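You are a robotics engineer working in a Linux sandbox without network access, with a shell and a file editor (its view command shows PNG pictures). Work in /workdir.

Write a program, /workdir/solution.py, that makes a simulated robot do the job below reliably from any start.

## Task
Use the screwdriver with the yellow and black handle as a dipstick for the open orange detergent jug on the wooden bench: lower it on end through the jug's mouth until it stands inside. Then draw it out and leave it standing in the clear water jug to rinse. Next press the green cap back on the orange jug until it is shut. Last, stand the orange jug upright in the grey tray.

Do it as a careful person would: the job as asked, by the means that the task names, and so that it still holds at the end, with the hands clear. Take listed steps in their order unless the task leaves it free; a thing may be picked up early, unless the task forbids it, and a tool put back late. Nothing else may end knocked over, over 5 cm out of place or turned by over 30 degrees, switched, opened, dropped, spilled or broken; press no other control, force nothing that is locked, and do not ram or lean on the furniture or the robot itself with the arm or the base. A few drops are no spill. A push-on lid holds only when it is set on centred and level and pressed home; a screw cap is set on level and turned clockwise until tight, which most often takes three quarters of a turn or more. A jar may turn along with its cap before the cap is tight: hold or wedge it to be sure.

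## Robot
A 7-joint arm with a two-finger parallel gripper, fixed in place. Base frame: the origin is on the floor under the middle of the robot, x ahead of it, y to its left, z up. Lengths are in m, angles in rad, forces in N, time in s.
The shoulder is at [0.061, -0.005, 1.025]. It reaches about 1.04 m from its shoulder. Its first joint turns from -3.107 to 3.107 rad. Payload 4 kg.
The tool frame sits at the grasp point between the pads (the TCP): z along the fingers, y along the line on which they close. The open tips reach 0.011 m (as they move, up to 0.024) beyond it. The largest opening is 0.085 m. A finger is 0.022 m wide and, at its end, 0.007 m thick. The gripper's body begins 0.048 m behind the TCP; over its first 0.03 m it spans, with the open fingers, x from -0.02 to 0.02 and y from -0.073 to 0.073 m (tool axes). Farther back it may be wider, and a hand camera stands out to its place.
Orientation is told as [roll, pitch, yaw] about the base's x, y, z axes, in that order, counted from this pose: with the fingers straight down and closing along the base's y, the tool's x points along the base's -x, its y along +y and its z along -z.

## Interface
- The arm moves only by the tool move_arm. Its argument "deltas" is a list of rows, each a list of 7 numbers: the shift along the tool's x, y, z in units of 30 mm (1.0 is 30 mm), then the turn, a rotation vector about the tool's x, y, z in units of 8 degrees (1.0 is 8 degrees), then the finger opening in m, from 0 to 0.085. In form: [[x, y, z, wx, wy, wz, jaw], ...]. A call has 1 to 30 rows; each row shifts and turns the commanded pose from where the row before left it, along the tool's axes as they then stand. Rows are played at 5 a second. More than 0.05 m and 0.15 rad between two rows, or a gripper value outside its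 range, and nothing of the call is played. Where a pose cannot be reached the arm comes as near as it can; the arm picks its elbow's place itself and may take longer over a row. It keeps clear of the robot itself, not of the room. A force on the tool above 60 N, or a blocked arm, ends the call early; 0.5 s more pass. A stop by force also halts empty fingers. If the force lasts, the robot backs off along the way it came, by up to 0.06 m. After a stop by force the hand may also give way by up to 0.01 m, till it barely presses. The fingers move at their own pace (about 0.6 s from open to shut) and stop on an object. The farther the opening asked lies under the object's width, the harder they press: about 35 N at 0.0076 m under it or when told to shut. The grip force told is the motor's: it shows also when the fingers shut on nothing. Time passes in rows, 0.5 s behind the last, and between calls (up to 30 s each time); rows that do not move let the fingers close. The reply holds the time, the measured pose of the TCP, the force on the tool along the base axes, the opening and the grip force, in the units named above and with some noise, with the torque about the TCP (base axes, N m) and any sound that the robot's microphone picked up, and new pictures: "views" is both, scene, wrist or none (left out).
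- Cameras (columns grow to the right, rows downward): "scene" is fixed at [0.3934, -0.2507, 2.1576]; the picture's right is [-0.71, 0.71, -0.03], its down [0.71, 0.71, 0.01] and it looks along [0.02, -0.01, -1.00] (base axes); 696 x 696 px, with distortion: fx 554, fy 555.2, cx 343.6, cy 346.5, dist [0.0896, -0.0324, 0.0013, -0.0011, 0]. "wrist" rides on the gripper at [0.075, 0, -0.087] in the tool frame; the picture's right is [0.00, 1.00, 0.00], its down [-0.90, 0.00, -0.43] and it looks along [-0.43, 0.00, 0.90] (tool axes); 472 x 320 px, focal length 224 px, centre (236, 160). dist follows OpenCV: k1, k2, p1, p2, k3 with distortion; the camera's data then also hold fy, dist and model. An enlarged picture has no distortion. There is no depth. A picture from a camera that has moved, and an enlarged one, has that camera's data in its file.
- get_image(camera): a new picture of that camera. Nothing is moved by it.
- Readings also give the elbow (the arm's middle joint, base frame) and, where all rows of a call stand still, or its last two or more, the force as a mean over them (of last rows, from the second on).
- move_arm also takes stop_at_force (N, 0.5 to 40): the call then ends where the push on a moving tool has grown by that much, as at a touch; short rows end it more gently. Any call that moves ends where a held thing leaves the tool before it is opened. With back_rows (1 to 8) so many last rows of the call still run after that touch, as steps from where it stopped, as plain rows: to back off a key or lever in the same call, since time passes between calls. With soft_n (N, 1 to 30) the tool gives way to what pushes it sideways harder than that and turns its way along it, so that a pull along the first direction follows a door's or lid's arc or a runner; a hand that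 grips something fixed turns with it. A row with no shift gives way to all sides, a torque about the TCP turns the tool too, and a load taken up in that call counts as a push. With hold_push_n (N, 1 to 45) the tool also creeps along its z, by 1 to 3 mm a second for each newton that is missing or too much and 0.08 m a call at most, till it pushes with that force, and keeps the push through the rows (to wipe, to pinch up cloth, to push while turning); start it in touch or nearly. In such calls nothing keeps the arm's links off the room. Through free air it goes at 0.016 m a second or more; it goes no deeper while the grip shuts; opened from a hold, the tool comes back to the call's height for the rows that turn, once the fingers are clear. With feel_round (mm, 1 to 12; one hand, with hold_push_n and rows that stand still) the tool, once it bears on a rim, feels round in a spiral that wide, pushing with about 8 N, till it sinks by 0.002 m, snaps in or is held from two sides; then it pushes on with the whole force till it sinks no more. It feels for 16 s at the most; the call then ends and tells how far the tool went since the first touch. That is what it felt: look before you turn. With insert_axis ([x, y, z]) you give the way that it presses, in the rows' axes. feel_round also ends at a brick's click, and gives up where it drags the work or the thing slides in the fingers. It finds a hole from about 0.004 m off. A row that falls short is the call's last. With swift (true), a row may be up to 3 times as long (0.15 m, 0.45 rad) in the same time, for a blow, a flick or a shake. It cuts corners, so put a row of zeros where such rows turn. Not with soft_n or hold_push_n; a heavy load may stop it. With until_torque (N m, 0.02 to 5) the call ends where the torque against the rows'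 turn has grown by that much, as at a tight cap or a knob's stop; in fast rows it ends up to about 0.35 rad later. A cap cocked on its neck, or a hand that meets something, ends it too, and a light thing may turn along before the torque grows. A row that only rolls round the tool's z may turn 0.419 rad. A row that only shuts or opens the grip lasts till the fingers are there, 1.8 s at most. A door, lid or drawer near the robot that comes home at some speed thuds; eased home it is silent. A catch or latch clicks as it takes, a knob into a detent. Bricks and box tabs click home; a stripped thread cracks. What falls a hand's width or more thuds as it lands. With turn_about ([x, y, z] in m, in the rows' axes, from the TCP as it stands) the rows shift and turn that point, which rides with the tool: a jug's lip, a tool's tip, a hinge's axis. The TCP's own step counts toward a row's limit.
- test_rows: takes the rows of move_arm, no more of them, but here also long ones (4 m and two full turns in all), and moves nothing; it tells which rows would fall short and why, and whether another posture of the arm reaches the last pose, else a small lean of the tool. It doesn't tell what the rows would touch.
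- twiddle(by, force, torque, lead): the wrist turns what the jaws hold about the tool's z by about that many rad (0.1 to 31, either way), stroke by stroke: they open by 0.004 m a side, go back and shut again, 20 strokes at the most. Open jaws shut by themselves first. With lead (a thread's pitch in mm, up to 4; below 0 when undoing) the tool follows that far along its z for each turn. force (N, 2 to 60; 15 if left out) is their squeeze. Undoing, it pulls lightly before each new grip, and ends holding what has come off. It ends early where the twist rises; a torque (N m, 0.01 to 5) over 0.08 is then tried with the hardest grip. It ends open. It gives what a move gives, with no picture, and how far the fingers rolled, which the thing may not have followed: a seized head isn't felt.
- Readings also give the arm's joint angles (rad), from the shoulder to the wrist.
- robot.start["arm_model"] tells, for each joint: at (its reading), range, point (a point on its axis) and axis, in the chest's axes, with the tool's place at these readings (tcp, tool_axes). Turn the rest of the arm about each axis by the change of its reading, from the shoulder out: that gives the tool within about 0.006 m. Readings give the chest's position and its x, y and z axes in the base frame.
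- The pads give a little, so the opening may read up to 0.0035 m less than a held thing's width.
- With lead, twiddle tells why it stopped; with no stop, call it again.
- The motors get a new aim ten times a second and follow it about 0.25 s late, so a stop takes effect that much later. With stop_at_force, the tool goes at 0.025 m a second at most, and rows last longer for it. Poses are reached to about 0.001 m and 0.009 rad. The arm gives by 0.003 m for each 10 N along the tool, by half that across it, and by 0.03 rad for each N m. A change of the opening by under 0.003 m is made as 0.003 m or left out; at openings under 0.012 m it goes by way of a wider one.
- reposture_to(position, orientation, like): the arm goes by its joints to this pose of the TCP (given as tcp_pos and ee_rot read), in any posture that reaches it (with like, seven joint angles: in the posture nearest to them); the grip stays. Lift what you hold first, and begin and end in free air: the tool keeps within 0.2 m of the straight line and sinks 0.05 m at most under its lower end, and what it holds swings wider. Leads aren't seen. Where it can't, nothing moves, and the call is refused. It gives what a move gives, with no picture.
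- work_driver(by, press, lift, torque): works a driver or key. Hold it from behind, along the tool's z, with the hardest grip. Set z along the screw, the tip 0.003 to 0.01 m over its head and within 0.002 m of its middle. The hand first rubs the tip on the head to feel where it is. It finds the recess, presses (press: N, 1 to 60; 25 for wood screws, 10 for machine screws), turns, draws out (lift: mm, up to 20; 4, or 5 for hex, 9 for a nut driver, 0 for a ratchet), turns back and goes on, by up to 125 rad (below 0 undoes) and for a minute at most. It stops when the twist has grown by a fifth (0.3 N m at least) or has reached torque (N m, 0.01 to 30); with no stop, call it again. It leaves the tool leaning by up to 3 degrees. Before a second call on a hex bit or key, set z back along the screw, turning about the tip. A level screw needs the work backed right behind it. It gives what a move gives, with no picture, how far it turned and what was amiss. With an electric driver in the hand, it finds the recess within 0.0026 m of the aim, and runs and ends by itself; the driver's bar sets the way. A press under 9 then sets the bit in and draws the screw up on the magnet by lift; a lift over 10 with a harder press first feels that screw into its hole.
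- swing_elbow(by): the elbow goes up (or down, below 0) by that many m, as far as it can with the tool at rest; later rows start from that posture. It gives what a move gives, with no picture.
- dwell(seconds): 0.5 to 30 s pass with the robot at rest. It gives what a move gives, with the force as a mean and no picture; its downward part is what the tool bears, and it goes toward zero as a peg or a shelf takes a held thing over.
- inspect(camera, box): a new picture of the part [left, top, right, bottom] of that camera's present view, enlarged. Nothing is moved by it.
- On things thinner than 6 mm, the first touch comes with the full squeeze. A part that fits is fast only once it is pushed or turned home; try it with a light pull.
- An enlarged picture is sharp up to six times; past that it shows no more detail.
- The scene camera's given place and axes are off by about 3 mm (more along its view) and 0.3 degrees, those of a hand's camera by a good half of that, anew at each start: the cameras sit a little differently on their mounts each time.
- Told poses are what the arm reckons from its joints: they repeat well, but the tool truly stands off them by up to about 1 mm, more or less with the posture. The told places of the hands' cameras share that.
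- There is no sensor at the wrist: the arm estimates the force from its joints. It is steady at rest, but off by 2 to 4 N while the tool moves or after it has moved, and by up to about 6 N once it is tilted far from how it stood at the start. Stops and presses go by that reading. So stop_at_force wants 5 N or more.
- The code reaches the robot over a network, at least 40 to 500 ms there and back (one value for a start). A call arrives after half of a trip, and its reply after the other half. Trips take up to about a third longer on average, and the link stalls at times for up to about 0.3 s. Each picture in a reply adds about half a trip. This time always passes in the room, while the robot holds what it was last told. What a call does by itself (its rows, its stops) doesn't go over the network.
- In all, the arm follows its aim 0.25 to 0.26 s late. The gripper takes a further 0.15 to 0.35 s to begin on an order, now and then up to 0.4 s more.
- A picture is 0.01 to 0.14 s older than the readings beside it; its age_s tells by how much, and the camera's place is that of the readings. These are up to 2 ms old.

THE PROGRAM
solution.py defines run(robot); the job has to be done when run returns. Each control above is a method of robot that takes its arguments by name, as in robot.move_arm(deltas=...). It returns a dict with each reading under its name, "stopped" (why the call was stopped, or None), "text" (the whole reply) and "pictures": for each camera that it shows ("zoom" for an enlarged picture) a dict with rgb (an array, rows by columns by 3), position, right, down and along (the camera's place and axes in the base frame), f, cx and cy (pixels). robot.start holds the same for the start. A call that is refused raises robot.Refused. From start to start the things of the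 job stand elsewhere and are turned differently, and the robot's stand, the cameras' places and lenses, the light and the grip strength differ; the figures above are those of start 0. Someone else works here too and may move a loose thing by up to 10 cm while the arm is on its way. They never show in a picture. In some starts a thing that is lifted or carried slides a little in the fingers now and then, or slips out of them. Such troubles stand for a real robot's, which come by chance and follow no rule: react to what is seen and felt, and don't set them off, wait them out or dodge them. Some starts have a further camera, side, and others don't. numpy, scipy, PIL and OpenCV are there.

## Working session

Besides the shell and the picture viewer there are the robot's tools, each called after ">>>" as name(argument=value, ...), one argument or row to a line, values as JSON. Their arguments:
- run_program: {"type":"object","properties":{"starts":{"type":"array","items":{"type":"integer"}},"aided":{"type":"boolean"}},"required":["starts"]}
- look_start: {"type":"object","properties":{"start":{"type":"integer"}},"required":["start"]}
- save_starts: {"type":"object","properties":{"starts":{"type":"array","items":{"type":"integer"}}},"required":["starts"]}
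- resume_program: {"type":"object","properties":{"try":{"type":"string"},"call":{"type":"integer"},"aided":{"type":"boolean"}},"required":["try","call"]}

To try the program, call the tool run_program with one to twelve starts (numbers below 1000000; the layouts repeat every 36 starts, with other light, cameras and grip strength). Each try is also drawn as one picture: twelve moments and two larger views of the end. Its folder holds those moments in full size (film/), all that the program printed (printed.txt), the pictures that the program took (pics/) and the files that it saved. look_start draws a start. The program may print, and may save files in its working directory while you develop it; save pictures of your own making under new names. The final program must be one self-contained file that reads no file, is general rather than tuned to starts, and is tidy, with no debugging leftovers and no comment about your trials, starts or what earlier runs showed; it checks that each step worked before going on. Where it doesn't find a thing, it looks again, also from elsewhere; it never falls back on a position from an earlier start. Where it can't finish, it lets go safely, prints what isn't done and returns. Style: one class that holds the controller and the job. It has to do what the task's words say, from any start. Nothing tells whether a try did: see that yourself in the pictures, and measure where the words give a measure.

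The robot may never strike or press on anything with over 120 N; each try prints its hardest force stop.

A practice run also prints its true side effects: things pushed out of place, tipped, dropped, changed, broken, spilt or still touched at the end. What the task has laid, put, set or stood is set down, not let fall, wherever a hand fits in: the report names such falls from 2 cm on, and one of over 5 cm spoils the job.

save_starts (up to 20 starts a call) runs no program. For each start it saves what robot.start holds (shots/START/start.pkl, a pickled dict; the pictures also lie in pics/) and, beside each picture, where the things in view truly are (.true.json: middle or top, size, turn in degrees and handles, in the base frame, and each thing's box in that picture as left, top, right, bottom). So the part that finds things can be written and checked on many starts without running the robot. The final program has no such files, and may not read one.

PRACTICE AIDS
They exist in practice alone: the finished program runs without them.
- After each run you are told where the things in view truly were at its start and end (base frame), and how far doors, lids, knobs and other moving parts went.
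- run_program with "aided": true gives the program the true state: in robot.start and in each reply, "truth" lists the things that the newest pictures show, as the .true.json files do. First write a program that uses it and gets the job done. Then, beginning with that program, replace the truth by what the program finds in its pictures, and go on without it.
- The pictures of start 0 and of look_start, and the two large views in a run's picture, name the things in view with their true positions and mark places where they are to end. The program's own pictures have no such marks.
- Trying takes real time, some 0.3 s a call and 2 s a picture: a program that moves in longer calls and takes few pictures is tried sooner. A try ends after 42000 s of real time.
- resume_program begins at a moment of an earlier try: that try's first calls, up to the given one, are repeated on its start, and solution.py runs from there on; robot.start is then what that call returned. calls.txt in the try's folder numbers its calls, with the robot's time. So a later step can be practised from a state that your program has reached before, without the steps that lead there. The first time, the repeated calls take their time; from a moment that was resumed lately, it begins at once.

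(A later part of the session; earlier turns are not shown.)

```bash
cd /workdir; ls -la . dev; cat dev/sol.py
```

```text
.:
total 40
drwxr-xr-x  8 agent agent 4096 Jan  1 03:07 .
drwxr-xr-x 22 root  root  4096 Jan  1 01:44 ..
drwxr-xr-x  3 agent agent 4096 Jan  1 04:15 dev
drwxr-xr-x  2 agent agent 4096 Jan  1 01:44 pics
drwxr-xr-x 21 agent agent 4096 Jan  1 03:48 runs
drwxr-xr-x 38 agent agent 4096 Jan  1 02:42 shots
-rw-r--r--  1 agent agent   66 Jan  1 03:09 solution.py
drwxr-xr-x  3 agent agent 4096 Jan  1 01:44 start0
drwxr-xr-x  2 agent agent 4096 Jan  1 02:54 viz

dev:
total 148
drwxr-xr-x 3 agent agent  4096 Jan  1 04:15 .
drwxr-xr-x 8 agent agent  4096 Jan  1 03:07 ..
drwxr-xr-x 2 agent agent  4096 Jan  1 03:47 __pycache__
-rw-r--r-- 1 agent agent 11845 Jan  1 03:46 aid.py
-rw-r--r-- 1 agent agent  1717 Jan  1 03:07 c1.py
-rw-r--r-- 1 agent agent  1805 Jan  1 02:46 cam.py
-rw-r--r-- 1 agent agent  8832 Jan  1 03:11 core.py
-rw-r--r-- 1 agent agent   499 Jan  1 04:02 data.py
-rw-r--r-- 1 agent agent   614 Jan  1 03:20 e1.py
-rw-r--r-- 1 agent agent  1667 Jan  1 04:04 e2.py
-rw-r--r-- 1 agent agent  1718 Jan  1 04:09 e3.py
-rw-r--r-- 1 agent agent   860 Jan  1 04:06 e4.py
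-rw-r--r-- 1 agent agent   987 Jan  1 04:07 e5.py
-rw-r--r-- 1 agent agent  1736 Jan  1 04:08 e6.py
-rw-r--r-- 1 agent agent  1086 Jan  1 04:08 e7.py
-rw-r--r-- 1 agent agent  2038 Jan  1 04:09 e8.py
-rw-r--r-- 1 agent agent  1853 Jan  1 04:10 e9.py
-rw-r--r-- 1 agent agent  7582 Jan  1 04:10 eyes.py
-rw-r--r-- 1 agent agent  2662 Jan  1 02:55 lib.py
-rw-r--r-- 1 agent agent   799 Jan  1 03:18 ls.py
-rw-r--r-- 1 agent agent   496 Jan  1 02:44 mont.py
-rw-r--r-- 1 agent agent   828 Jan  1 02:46 off.json
-rw-r--r-- 1 agent agent   864 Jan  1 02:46 r1.py
-rw-r--r-- 1 agent agent  1403 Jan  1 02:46 r2.py
-rw-r--r-- 1 agent agent  1168 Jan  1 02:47 r3.py
-rw-r--r-- 1 agent agent  1405 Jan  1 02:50 r4.py
-rw-r--r-- 1 agent agent  1969 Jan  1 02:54 r5.py
-rw-r--r-- 1 agent agent   700 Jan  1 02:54 sheet.py
-rw-r--r-- 1 agent agent  9063 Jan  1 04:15 sol.py
-rw-r--r-- 1 agent agent   627 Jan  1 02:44 tab.py
"""Dip the screwdriver in the detergent jug, rinse it, shut the jug and stand it in the tray.

Things are found with the wrist camera: each has a model of coloured convex parts, which is
fitted to the pictures. Moves are planned with a model of the hand made of balls.

A pose is (x, y, z, heading, tilt). For the tool, the heading is that of its camera side, and a
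tilt swings the fingers from straight down toward it. For a thing, the heading is that of its x
axis, and a tilt raises that axis.
"""
import itertools

import cv2
import numpy as np
from scipy.spatial.transform import Rotation

UP = np.array([0, 0, 1.0])
RISE = np.array([0, 0, 1.0, 0, 0])


def heading(angle):
    return np.stack([np.cos(angle), np.sin(angle), np.zeros_like(angle)], -1)


def wrap(angle):
    return (angle + np.pi) % (2 * np.pi) - np.pi


def tool_axes(pose):
    """The tool's x, y and z as columns, for one pose or an array of poses."""
    level, tilt = heading(pose[..., 3]), pose[..., 4:5]
    return np.stack([level * np.cos(tilt) + UP * np.sin(tilt), heading(pose[..., 3] - np.pi / 2),
                     level * np.sin(tilt) - UP * np.cos(tilt)], -1)


def thing_axes(pose):
    return tool_axes(pose) * (1, -1, -1)


def place(pose, points):
    """Where points of a thing's model lie in the base frame."""
    return pose[:3] + np.asarray(points) @ thing_axes(pose).T


def lathe(*profile, axis=2, square=0.0):
    """Corners of a round (or squarish) solid with these pairs of height and radius."""
    a = np.linspace(0, 2 * np.pi, 24, endpoint=False)
    ring = heading(a) * (1 + square * np.sin(2 * a[:, None]) ** 2)
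    return np.roll(np.vstack([ring * r + UP * h for h, r in profile]), axis - 2, 1)


def block(xs, ys, zs=(0,)):
    return np.array(list(itertools.product(xs, ys, zs)), float)


def bars(radius, *corners):
    """The pieces of a handle that runs through these (x, z) corners."""
    knob = radius * np.vstack([np.eye(3), -np.eye(3)])
    return [np.vstack([knob + (x, 0, z) for x, z in pair]) for pair in zip(corners, corners[1:])]


# The robot.
SHOULDER = np.array([0.06, 0, 1.025])
UPPER_ARM, FOREARM, HAND = 0.421, 0.314, 0.3095
OPEN = 0.085
CAMERA = (0.075, 0, -0.087)
LOOK_DOWN = 0.45  # the tilt at which the camera looks straight down
FINGERTIP = (-0.011, 0, 0.024)  # the lower edge of the shut, tilted fingers
HAND_BALLS = [(0, 0, -0.075, 0.03), (0, 0, -0.1, 0.04), (0, 0, -0.14, 0.042), (0, 0, -0.18, 0.042),
              (0, 0, -0.22, 0.042), (0, 0, -0.26, 0.048), (0, 0, -0.31, 0.065),
              (-0.035, 0, -0.105, 0.03), (0.083, 0, -0.1, 0.025), (0.055, 0, -0.115, 0.015),
              (0.062, 0.025, -0.15, 0.028), (0.062, -0.025, -0.15, 0.028)]
# The left finger's outline in the picture, at openings of 0.085 m and 0.033 m.
FINGER_OUTLINE = np.array([
    [(0, 275), (25, 260), (60, 262), (88, 243), (118, 206), (142, 190), (154, 192), (159, 218),
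     (132, 283), (131, 320), (0, 320)],
    [(0, 318), (112, 232), (150, 234), (166, 215), (178, 188), (195, 182), (203, 186), (204, 215),
     (196, 262), (193, 320), (0, 320)]], float)

# The work place. The bench's own frame sits at the middle of its front edge, x toward the wall.
TOP = 0.88
BENCH_SIDE = np.array([0.32, -0.32, TOP, -np.pi / 4, 0])  # where the first look for it goes
FURNITURE = np.array([  # boxes as x, y and z ranges in that frame
    (0, 0.5, -0.52, 0.52, -1, 0),  # bench
    (0.293, 0.5, -0.3, 0.35, 0, 0.035), (0.273, 0.5, 0.05, 0.4, 0, 0.07),  # tools at its back
    (0.363, 0.5, 0.01, 0.51, 0.165, 0.46),  # cabinet
    (0.393, 0.5, -0.52, -0.01, 0.12, 0.39), (0.233, 0.5, -0.6, 0.6, 0.7, 1.4),  # shelves
    (0.498, 2, -2, 2, -1, 2), (-2, 2, -2, -0.57, -1, 2), (-2, 2, 0.575, 2, -1, 2)])  # walls, rack
SURVEYS = [[(0, 0.27, 0.5), (0, 0, 0.5), (0, -0.27, 0.5)],  # camera places in that frame
           [(0.12, -0.33, 0.44), (0.12, -0.11, 0.44), (0.12, 0.11, 0.44), (0.12, 0.33, 0.44)]]

# The things. Jugs have their handle along x. The screwdriver's origin is in its yellow butt.
JUG, WATER, CAP, TRAY, DRIVER = 'orange jug', 'water jug', 'cap', 'tray', 'screwdriver'
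BUTT, BENCH = 'butt', 'bench'
FLOOR = 0.004  # thickness of the jugs' and the tray's bottoms
RIM = {JUG: 0.165, WATER: 0.15}
MOUTH = {JUG: 0.027, WATER: 0.055}
SEAT = 0.152  # height of the cap's foot when it sits on the neck
CAP_HEIGHT = 0.038
LENGTH = 0.211  # from the screwdriver's origin to its tip
GRIP_SLANT = np.radians(25)  # the screwdriver's tilt less the tool's

COLOURS = {'blank': 0, 'orange': 1, 'yellow': 2, 'black': 0.7, 'steel': 0.5, 'green': 1, 'blue': 3,
           'water': 1, 'grey': 1, 'wood': 1, 'other': 1}  # with their weights in a fit
CODE = {colour: i for i, colour in enumerate(COLOURS)}
WEIGHTS = np.array(list(COLOURS.values()), np.float32)
YELLOW_BUTT = lathe((0.005, 0.005), (0.002, 0.0105), (-0.004, 0.016), (-0.014, 0.0175),
                    axis=0, square=0.06) * (1, 1, 0.93)
PARTS = {
    JUG: [('orange', lathe((0, 0.045), (0.006, 0.048), (0.115, 0.048), (0.147, 0.03))),
          ('orange', lathe((0.147, 0.0295), (0.165, 0.0295))), ('blank', lathe((0.165, 0.028)))]
    + [('orange', bar) for bar in bars(0.0065, (0.045, 0.11), (0.085, 0.103), (0.085, 0.04),
                                       (0.045, 0.03))],
    WATER: [('water', lathe((0.07, 0.051), (0.077, 0.053)))]
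    + [('blue', bar) for bar in bars(0.006, (0.06, 0.131), (0.094, 0.13), (0.093, 0.037),
                                     (0.056, 0.036))],
    CAP: [('green', lathe((0, 0.036), (CAP_HEIGHT, 0.034)))],
    TRAY: [('grey', block((-0.09, 0.09), (-0.06, 0.06), (0, 0.03)))],
    DRIVER: [('yellow', YELLOW_BUTT),
             ('black', lathe((-0.015, 0.0175), (-0.04, 0.0177), (-0.076, 0.0098),
                             axis=0, square=0.06) * (1, 1, 0.93)),
             ('yellow', lathe((-0.077, 0.0114), (-0.097, 0.0114), (-0.101, 0.009), axis=0)),
             ('steel', lathe((-0.101, 0.003), (-0.207, 0.003), axis=0))],
    BUTT: [('yellow', YELLOW_BUTT)],
    BENCH: [('wood', block((0, 0.1), (-0.52, 0.52))), ('other', block((-0.06, 0), (-0.52, 0.52)))]
    + [('wood', block((0.1, 0.25), (0.44 * s, 0.52 * s))) for s in (-1, 1)]
    + [('other', block((0, 0.25), (0.52 * s, 0.56 * s))) for s in (-1, 1)]}
# How a thing is first spotted: the colour, height and radius of a patch, and its origin's height.
PATCH = {JUG: ('orange', 0.09, 0.035, 0), WATER: ('water', 0.07, 0.03, 0),
         CAP: ('green', 0.025, 0.02, 0), TRAY: ('grey', 0.015, 0.04, 0),
         DRIVER: ('yellow', 0.016, 0.008, 0.0155), BUTT: ('yellow', 0.205, 0.008, 0.208)}
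BULK = {  # balls that stand for a thing in planning
    JUG: [(0, 0, 0.05, 0.05), (0, 0, 0.105, 0.049), (0, 0, 0.149, 0.032), (0.075, 0, 0.105, 0.02)],
    WATER: [(0, 0, 0.122, 0.057), (0.082, 0, 0.128, 0.02)],
    CAP: [(0, 0, 0.019, 0.038)],
    TRAY: [(x, y, 0.012, 0.036) for x in (-0.06, -0.02, 0.02, 0.06) for y in (-0.03, 0.03)],
    DRIVER: [(-x, 0, 0, 0.019 if x < 0.1 else 0.008) for x in np.linspace(0.005, 0.205, 9)]}
VIEW_HEIGHT = {JUG: 0.34, WATER: 0.36, CAP: 0.22, TRAY: 0.3, DRIVER: 0.24}
GOOD_MATCH = 0.35
FLAT_STEPS = np.diag([0.008, 0.008, 0, 0.12, 0])[[0, 1, 3]]
FREE_STEPS = 0.004 * np.eye(5)[:3]
MAX_MISHAPS = 10


class DetergentJob:
    """The controller and the job. A step that goes wrong raises RuntimeError and is tried again."""

    def __init__(self, robot):
        self.robot = robot
        self.reading = robot.start
        self.jaw = OPEN
        roll = robot.start['joint angles'][6]
        self.pose = np.array([0, 0, 0, self.bearing(robot.start['tcp_pos']) + roll, 0])
        self.rebase()
        self.random = np.random.default_rng(0)
        self.bench = BENCH_SIDE
        self.wood = None  # the bench's colour, against which all others are judged
        self.mount = np.zeros(3)  # correction of the camera's place, in its own axes
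        self.things = {}  # poses of what rests
        self.held = {}  # poses, relative to the tool, of what is carried
        self.dipped = self.rinsing = self.shut = self.stowed = False

    # ---- The job ----

    def run(self):
        mishaps = 0
        while self.steps_left() and mishaps <= MAX_MISHAPS:
            step, _ = self.steps_left()[0]
            try:
                if mishaps or not self.things:
                    self.prepare_retry()
                step()
            except (RuntimeError, self.robot.Refused) as trouble:
                print(f'Trouble: {trouble}')
                mishaps += 1
                self.unsettled = True
        self.withdraw()
        for _, text in self.steps_left():
            print(f'Not done: {text}')

    def steps_left(self):
        steps = [(self.dipped, self.dip, 'standing the screwdriver in the orange jug'),
                 (self.rinsing, self.rinse, 'standing the screwdriver in the water jug'),
                 (self.shut, self.shut_jug, 'pressing the cap shut'),
                 (self.stowed, self.stow_jug, 'standing the orange jug in the tray')]
        return [(step, text) for done, step, text in steps if not done]
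```

```bash
cd /workdir; cat dev/core.py; cat dev/eyes.py
```

```text
import numpy as np, cv2, pickle, json
from scipy.spatial.transform import Rotation
TOP=0.88; UP=np.array([0,0,1.]); S=np.sqrt(.5)
BENCH_AXES=np.array([[S,S,0],[S,-S,0],[0,0,1]]); FACING=-np.pi/4
SHOULDER=np.array([.06,0,1.025]); UPPER_ARM,FOREARM,HAND=.421,.314,.3095
OPEN=.085
FURNITURE=np.array([
 (-.52,.52,.457,.96,0,TOP),(.01,.51,.82,.96,1.045,1.34),(-.52,-.01,.85,.96,1.0,1.27),(-.6,.6,.69,.96,1.58,2.2),
 (-2,2,.955,2,0,3),(-2,-.57,-2,2,0,3),(.575,2,-2,2,0,3),(-.3,.35,.75,.96,TOP,TOP+.035),(.05,.4,.73,.96,TOP,TOP+.07)])
BODY=np.array([(0,0,-.075,.03),(0,0,-.10,.04),(0,0,-.14,.042),(0,0,-.18,.042),(0,0,-.22,.042),(0,0,-.26,.048),(0,0,-.31,.065),
 (-.035,0,-.105,.03),(.083,0,-.1,.025),(.055,0,-.115,.015),(.062,.025,-.15,.028),(.062,-.025,-.15,.028)])
class GiveUp(Exception): pass
def heading(a): return np.array([np.cos(a),np.sin(a),0.])
def wrap(a): return (a+np.pi)%(2*np.pi)-np.pi
def bearing(p): return np.arctan2(p[...,1]-SHOULDER[1],p[...,0]-SHOULDER[0])
def frame(pose):
    az,tilt=pose[...,3],pose[...,4]
    ca,sa,ct,st=np.cos(az),np.sin(az),np.cos(tilt),np.sin(tilt)
    return np.stack([np.stack([ca*ct,sa*ct,st],-1),np.stack([sa,-ca,0*sa],-1),np.stack([ca*st,sa*st,-ct],-1)],-1)
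def pose_at(point,az,tilt,grip=(0,0,0)):
    b=bearing(np.asarray(point)); pose=np.array([0,0,0,b+wrap(az-b),tilt]); pose[:3]=point-frame(pose)@grip; return pose
def raised(pose,dz): return pose+[0,0,dz,0,0]
class Core:
    def __init__(self,robot):
        self.robot=robot; self.reading=robot.start; self.jaw=OPEN; self.shift=np.zeros(3); self.things={}; self.load=np.zeros((0,4)); self.held=None
        self.pose=np.array([0,0,0,bearing(np.array(robot.start['tcp_pos']))+robot.start['joint angles'][6],0]); self.rebase()
        self.rng=np.random.default_rng(1); self.heard=''
    def measured(self):
        r=self.reading
        return np.array(r['tcp_pos']),Rotation.from_euler('xyz',r['ee_rot']).as_matrix()@np.diag([-1.,1,-1])
    def rebase(self):
        p,R=self.aim=self.measured()
        az=np.arctan2(R[0,1],-R[1,1])
        self.pose=np.array([*p,self.pose[3]+wrap(az-self.pose[3]),np.arctan2(R[2,0],-R[2,2])])
    def take(self,reply):
        if 'tcp_pos' in reply: self.reading=reply
        self.heard+=' '.join(l for l in reply['text'].splitlines() if l.startswith('heard'))
        return reply
    def move(self,*goals,step=.03,turn=.11,**options):
        path,last=[],self.pose
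        for goal in goals:
            d=goal-last
            n=max(1,int(np.ceil(max(np.linalg.norm(d[:3])/step,np.hypot(*d[3:])/turn))))
            path+=[last+d*(i+1)/n for i in range(n)]; last=goal
        for first in range(0,len(path),30):
            rows=[]; p,R=self.aim
            for pose in path[first:first+30]:
                Q=frame(pose)
                rows.append([*(R.T@(pose[:3]-p)/.03),*(Rotation.from_matrix(R.T@Q).as_rotvec()/np.radians(8)),self.jaw]); p,R=pose[:3],Q
            reply=self.take(self.robot.move_arm(deltas=np.array(rows).tolist(),views='none',**options))
            self.pose,self.aim=pose,(p,R)
            if reply['stopped']:
                self.rebase(); return False
        return True
    def grip(self,jaw):
        self.jaw=jaw; self.take(self.robot.move_arm(deltas=[[0]*6+[jaw]],views='none')); return self.reading['grip_width']
    def lift_force(self,t=.5): return self.take(self.robot.dwell(seconds=t))['mean force'][2]
    def look(self,tag=''): return self.take(self.robot.get_image(camera='wrist'))['pictures']['wrist']
    # planning
    def posts(self,skip=()):
        out=[]
        for n,t in self.things.items():
            if n in skip or n==self.held: continue
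            c,d=t[:2],heading(t[2])[:2]
            if n=='jug': out+=[(*c,.048,.135),(*c,.037,.19 if self.capped else .165),(*(c+.075*d),.022,.118)]
            if n=='water': out+=[(*c,.057,.15),(*(c+.082*d),.022,.15)]+([(*c,.08,.22)] if self.rinsing else [])
            if n=='cap': out+=[(*c,.036,.038)]
            if n=='driver': out+=[(*(c+s*d),.02 if s<0 else .012,.031) for s in np.arange(-.09,.11,.027)]
            if n=='tray': out+=[(*(c+a*d+b*np.array([-d[1],d[0]])),.036,.03) for a in(-.06,-.02,.02,.06) for b in(-.03,.03)]
        return np.array(out).reshape(-1,4)
    capped=False; rinsing=False
    def clearance(self,poses,skip=(),load=None,jaw=None):
        poses=np.atleast_2d(poses); R=frame(poses); load=self.load if load is None else load
        half=(self.reading['grip_width'] if jaw is None else jaw)/2
        fingers=[(0,s*y,z,r) for s in(-1,1) for y,z,r in((half+.002,.008,.011),(half+.004,-.012,.012),(.028+.6*half,-.035,.02),(.04+.3*half,-.065,.02))]
        balls=np.vstack([fingers,load,BODY])
        P=poses[:,None,:3]+np.einsum('nij,kj->nki',R,balls[:,:3])
        wrist=poses[:,:3]-HAND*R[:,:,2]; arm=wrist-SHOULDER; d=np.linalg.norm(arm,axis=1); arm=arm/d[:,None]
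        across=UP-arm*arm[:,2:]; across/=np.linalg.norm(across,axis=1)[:,None]
        a=np.clip((UPPER_ARM**2-FOREARM**2+d*d)/(2*d),-UPPER_ARM,UPPER_ARM)
        elbow=SHOULDER+a[:,None]*arm+np.sqrt(UPPER_ARM**2-a*a)[:,None]*across
        bend=np.arccos(np.clip(((wrist-elbow)*R[:,:,2]).sum(1)/FOREARM,-1,1))
        twist=np.abs(poses[:,3]-bearing(wrist))
        reach=np.min([.725-d,d-.26,(1.98-bend)*.2,(2.8-twist)*.2,np.hypot(*(wrist-SHOULDER)[:,:2].T)-.12],0)
        P=np.concatenate([P]+[(wrist+(elbow-wrist)*k)[:,None] for k in(.25,.5,.75,1)],1); radius=np.r_[balls[:,3],[.06]*4]
        B=(P@BENCH_AXES.T-self.shift)[:,:,None]
        out=np.maximum(FURNITURE[:,0::2]-B,B-FURNITURE[:,1::2])
        gap=np.linalg.norm(np.maximum(out,0),axis=-1)+np.minimum(out.max(-1),0)
        gap[:,:len(fingers)+len(load),0]+=.045; gap[:,:len(fingers),-2:]+=.04
        gap=gap.min(-1)
        posts=self.posts(skip)
        if len(posts):
            side=np.linalg.norm(P[:,:,None,:2]-posts[:,:2],axis=-1)-posts[:,2]; over=P[:,:,None,2]-TOP-posts[:,3]
            gap=np.minimum(gap,(np.hypot(np.maximum(side,0),np.maximum(over,0))+np.minimum(np.maximum(side,over),0)).min(-1))
        gap=(gap-radius).min(1)
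        return np.where(reach<0,np.minimum(gap,reach-.05),np.minimum(gap,.03+reach))
    @staticmethod
    def span(a,b):
        d=b-a; return np.linalg.norm(d[...,:3],axis=-1)+.2*np.linalg.norm(d[...,3:],axis=-1)
    def sweep(self,*poses,**k):
        pts=[np.linspace(a,b,int(self.span(a,b)/.012)+2) for a,b in zip(poses,poses[1:])]
        return self.clearance(np.vstack(pts),**k).min()
    def route(self,goal,margin=.025):
        start=self.pose
        need=min(margin,self.clearance([start,goal]).min()-.002)
        if self.sweep(start,goal)>=need: return [goal]
        t=self.rng.uniform(0,1,(1500,1)).round(1); noise=self.rng.normal(size=(1500,5))*[.08,.08,.12,.3,.3]*self.rng.uniform(.1,1.5,(1500,1)); noise[:,2]=np.abs(noise[:,2])
        vias=start+(goal-start)*t+noise
        vias=vias[self.clearance(vias)>=margin]
        vias=vias[np.argsort(self.span(start,vias)+self.span(vias,goal))][:400]
        leaving,arriving=[],[]
        for v in vias:
            a,b=self.sweep(start,v)>=need,self.sweep(v,goal)>=need
            if a and b: return [v,goal]
            if a: leaving.append(v)
            if b: arriving.append(v)
        pairs=sorted(((a,b) for a in leaving[:30] for b in arriving[:30]),key=lambda p:self.span(start,p[0])+self.span(*p)+self.span(p[1],goal))
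        for a,b in pairs:
            if self.sweep(a,b)>=need: return [a,b,goal]
        raise GiveUp('no clear way for the arm')
    def raise_elbow(self):
        arm=self.pose[:3]-HAND*frame(self.pose)[:,2]-SHOULDER; d=np.linalg.norm(arm); a=(UPPER_ARM**2-FOREARM**2+d*d)/(2*d)
        top=SHOULDER[2]+a*arm[2]/d+np.sqrt(max(UPPER_ARM**2-a*a,0))*np.hypot(*arm[:2])/d
        sag=top-self.reading['elbow'][2]
        if sag>.008:
            r=self.take(self.robot.swing_elbow(by=float(sag+.01))); print('  elbow %.3f'%sag,'%.3f'%(top-r['elbow'][2]),r['time_s'],((r['tcp_pos']-self.pose[:3])*1000).round(1),np.round(r['joint angles'],2),r['text'].splitlines()[-1])
    def travel(self,goal,**k):
        ok=self.move(*self.route(goal),**k)
        self.raise_elbow()
        p,R=self.measured()
        if np.linalg.norm(p-goal[:3])>.0015 or Rotation.from_matrix(R.T@frame(goal)).magnitude()>.012:
            self.rebase(); ok=self.move(goal) and ok
        return ok
    def best(self,options,cost,margin=.012,**k):
        """options: lists of poses that are passed in turn"""
        found=[]
        for o,c in sorted(zip(options,cost),key=lambda x:x[1]):
            if self.clearance(np.array(o),**k).min()<margin: continue
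            g=self.sweep(*o,**k) if len(o)>1 else self.clearance(o[0],**k)[0]
            if g>=margin: found.append((c+30*max(0,.04-g),o))
            if len(found)>=25: break
        return min(found,key=lambda f:f[0])[1] if found else None
import numpy as np, cv2
from core import TOP,UP,S,BENCH_AXES,FACING,frame,heading,wrap
def lathe(*profile,axis=2,square=0):
    a=np.linspace(0,2*np.pi,24,endpoint=False); bulge=1+square*np.sin(2*a)**2
    return np.roll(np.vstack([np.c_[r*bulge*np.cos(a),r*bulge*np.sin(a),h+0*a] for h,r in profile]),axis-2,1)
def block(*sides): return np.array(np.meshgrid(*sides),float).reshape(3,-1).T
def bar(a,b,r): return np.vstack([r*np.vstack([np.eye(3),-np.eye(3)])+(x,0,z) for x,z in(a,b)])
COLOURS=['none','orange','yellow','dark','green','blue','water','grey','wood','bare']
WEIGHT=np.array([0,1,2,.7,1,3,1,1,1,1],np.float32)
CAP=lathe((0,.036),(.038,.034))
JUG=[('orange',lathe((0,.045),(.006,.048),(.115,.048),(.147,.03))),('orange',bar((.045,.11),(.084,.104),.0065)),('orange',bar((.086,.102),(.086,.04),.0065)),('orange',bar((.045,.03),(.084,.038),.0065))]
SHAPES={
 'jug':JUG+[('orange',lathe((.147,.0295),(.165,.0295))),('none',lathe((.1651,.028)))],
 'shut jug':JUG+[('green',CAP+(0,0,.151))],
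 'cap':[('green',CAP)],
 'water':[('water',lathe((.07,.051),(.077,.053))),('blue',bar((.06,.131),(.091,.131),.006)),('blue',bar((.095,.127),(.094,.042),.006)),('blue',bar((.056,.036),(.089,.036),.006))],
 'driver':[('yellow',lathe((.005,.005),(.002,.0105),(-.004,.016),(-.014,.0175),axis=0,square=.06)*(1,1,.93)),('dark',lathe((-.015,.0175),(-.04,.0177),(-.076,.0098),axis=0,square=.06)*(1,1,.93)),('yellow',lathe((-.077,.0114),(-.097,.0114),(-.101,.009),axis=0)),('dark',lathe((-.101,.003),(-.207,.003),axis=0))],
 'tray':[('grey',block((-.09,.09),(-.06,.06),(0,.03)))],
 'bench':[('wood',block((0,.1),(-.52,.52),(0,))),('bare',block((-.06,0),(-.52,.52),(0,))),('wood',block((.1,.25),(.44,.52),(0,))),('wood',block((.1,.25),(-.52,-.44),(0,))),('bare',block((0,.25),(.52,.56),(0,))),('bare',block((0,.25),(-.56,-.52),(0,)))]}
# colour, height and radius of the patch by which a thing is first spotted
SPOT={'jug':('orange',.09,.035),'shut jug':('green',.18,.02),'cap':('green',.025,.02),'water':('water',.06,.03),'driver':('yellow',.016,.008),'tray':('grey',.015,.04)}
REST={'driver':.0155}
FINGER=np.array([[(0,275),(25,260),(60,262),(88,243),(118,206),(142,190),(154,192),(159,218),(132,283),(131,320),(0,320)],
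                 [(0,318),(112,232),(150,234),(166,215),(178,188),(195,182),(203,186),(204,215),(196,262),(193,320),(0,320)]],float)
def place(pose,points): return pose[:3]+points@(frame(pose)*(1,-1,-1)).T
class Eyes:
    @staticmethod
    def chroma(rgb):
        l=np.log(cv2.GaussianBlur(rgb.astype(np.float32),(0,0),.7)+4)
        return np.dstack([l[...,0]-l[...,1],l[...,1]-l[...,2]])
    @staticmethod
    def project(view,points):
        d=(points-view['position'])@np.array([view['right'],view['down'],view['along']]).T
        return d[...,:2]/np.maximum(d[...,2:],.02)*view['f']+(view['cx']-.5,view['cy']-.5)
    def prepare(self,picture,width):
        a,b=np.moveaxis(self.chroma(picture['rgb'])-self.wood,2,0)
        hue=(a-.17*b+.045+.06*(picture['rgb'][...,0]>243))/.05; pale=-.6*a-.8*b; tint=.8*a-.6*b
        neutral=np.minimum((.17-np.abs(tint))/.05,(.62-pale)/.08); wood=(.075-np.hypot(a,b))/.04
        e=dict(none=0*a,orange=np.minimum((.3*a+b-.16)/.1,(a+.15)/.05),yellow=np.minimum.reduce([(b-a-.17)/.1,-hue,(b+.1)/.1,(a+.3)/.08]),dark=np.minimum((pale-.15)/.1,neutral),
               green=np.minimum((-tint-.13)/.08,(pale-.2)/.15),blue=np.minimum((pale-.55)/.15,(tint+.2)/.08),water=np.minimum((pale-.12)/.08,neutral),grey=np.minimum((pale-.2)/.12,neutral),wood=wood,bare=-wood)
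        seen=np.ones(a.shape,np.uint8); seen[305:,172:300]=0
        outline=FINGER[0]+(FINGER[1]-FINGER[0])*(.085-width)/.052
        for side in(outline,outline*(-1,1)+(472,0)): cv2.fillPoly(seen,[side.astype(np.int32)],0)
        seen=cv2.erode(seen,np.ones((5,5)))
        return dict(picture,seen=seen,evidence=np.clip(np.dstack([e[c] for c in COLOURS]),-1,1).astype(np.float32)*seen[...,None])
    def render(self,view,name,pose):
        parts=[(COLOURS.index(c),place(pose,p)) for c,p in SHAPES[name]]
        parts.sort(key=lambda p:(COLOURS[p[0]]!='water',-np.linalg.norm(p[1].mean(0)-view['position'])))
        hulls=[cv2.convexHull(self.project(view,p).astype(np.float32))[:,0] for _,p in parts]
        corners=np.vstack(hulls); size=view['seen'].shape[::-1]
        lo=np.clip(corners.min(0)-8,0,np.subtract(size,1)).astype(int); hi=np.clip(corners.max(0)+9,lo+1,size).astype(int)
        label=np.zeros((hi-lo)[::-1],np.uint8)
        for (c,_),hull in zip(parts,hulls):
            d=hull-hull.mean(0); hull=hull-.5*d/np.maximum(np.hypot(*d.T),.5)[:,None]
            cv2.fillConvexPoly(label,((hull-lo)*16).round().astype(np.int32),c,8,4)
        return label,np.s_[lo[1]:hi[1],lo[0]:hi[0]]
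    def score(self,views,name,pose):
        total=0
        for v in views:
            label,box=self.render(v,name,pose)
            total+=(np.take_along_axis(v['evidence'][box],label[...,None],2)[...,0]*WEIGHT[label]).sum()
        return total
    def quality(self,views,name,pose,detail=False):
        hit=np.zeros(len(COLOURS)); area=hit.copy(); spill=ring=1e-9; key=COLOURS.index(SPOT[name][0]) if name in SPOT else 0
        for v in views:
            label,box=self.render(v,name,pose); e=v['evidence'][box]; seen=v['seen'][box]
            hit+=np.bincount(label.ravel(),np.take_along_axis(e,label[...,None],2).ravel(),len(hit)); area+=np.bincount(label.ravel(),seen.ravel(),len(hit))
            halo=(cv2.dilate(label,np.ones((15,15)))>0)&(cv2.dilate(label,np.ones((5,5)))==0)&(seen>0)
            spill+=np.maximum(e[...,key][halo],0).sum(); ring+=halo.sum()
        if detail: return {COLOURS[i]:round(hit[i]/area[i],2) for i in range(1,len(hit)) if area[i]},round(spill/ring,2)
        used=list({COLOURS.index(c) for c,_ in SHAPES[name]}-{0})
        return np.mean((hit[used]-10)/(area[used]+10))-(spill/ring if len(used)==1 else 0)
    def refine(self,views,name,pose,steps,rounds=6):
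        best=self.score(views,name,pose); steps=np.array(steps,float)
        for _ in range(rounds):
            for _ in range(8):
                before=best
                for step in np.vstack([steps,-steps]):
                    s=self.score(views,name,pose+step)
                    if s>best: best,pose=s,pose+step
                if best==before: break
            steps=steps/2
        return pose
    FLAT=np.diag([.008,.008,0,.12,0])[[0,1,3]]
    def turn_to_fit(self,views,name,pose):
        return max((pose+(0,0,0,a,0) for a in np.linspace(-np.pi,np.pi,48,endpoint=False)),key=lambda p:self.score(views,name,p))
    def search(self,views,name):
        colour,height,radius=SPOT[name]
        grid=place(self.bench,np.stack(np.meshgrid(np.arange(0,.38,.005),np.arange(-.52,.52,.005),[height]),-1)[:,:,0])
        votes=count=0
        for v in views:
            at=self.project(v,grid).astype(np.float32)
            votes=votes+cv2.remap(np.maximum(v['evidence'][...,COLOURS.index(colour)],0),at,None,cv2.INTER_LINEAR); count=count+cv2.remap(v['seen'],at,None,cv2.INTER_NEAREST)
        votes=cv2.GaussianBlur(votes/np.maximum(count,1),(0,0),radius/.005,borderType=cv2.BORDER_CONSTANT)
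        peaks=(votes==cv2.dilate(votes,np.ones((5,5))))&(votes>.15); found=[]
        for p in grid[peaks][np.argsort(-votes[peaks])[:6]]:
            pose=np.array([p[0],p[1],TOP+REST.get(name,0),0,0])
            for rounds in(2,6):
                pose=self.refine(views,name,self.turn_to_fit(views,name,pose),self.FLAT,rounds)
            found.append((self.quality(views,name,pose),pose))
        return sorted(found,key=lambda f:-f[0])
```

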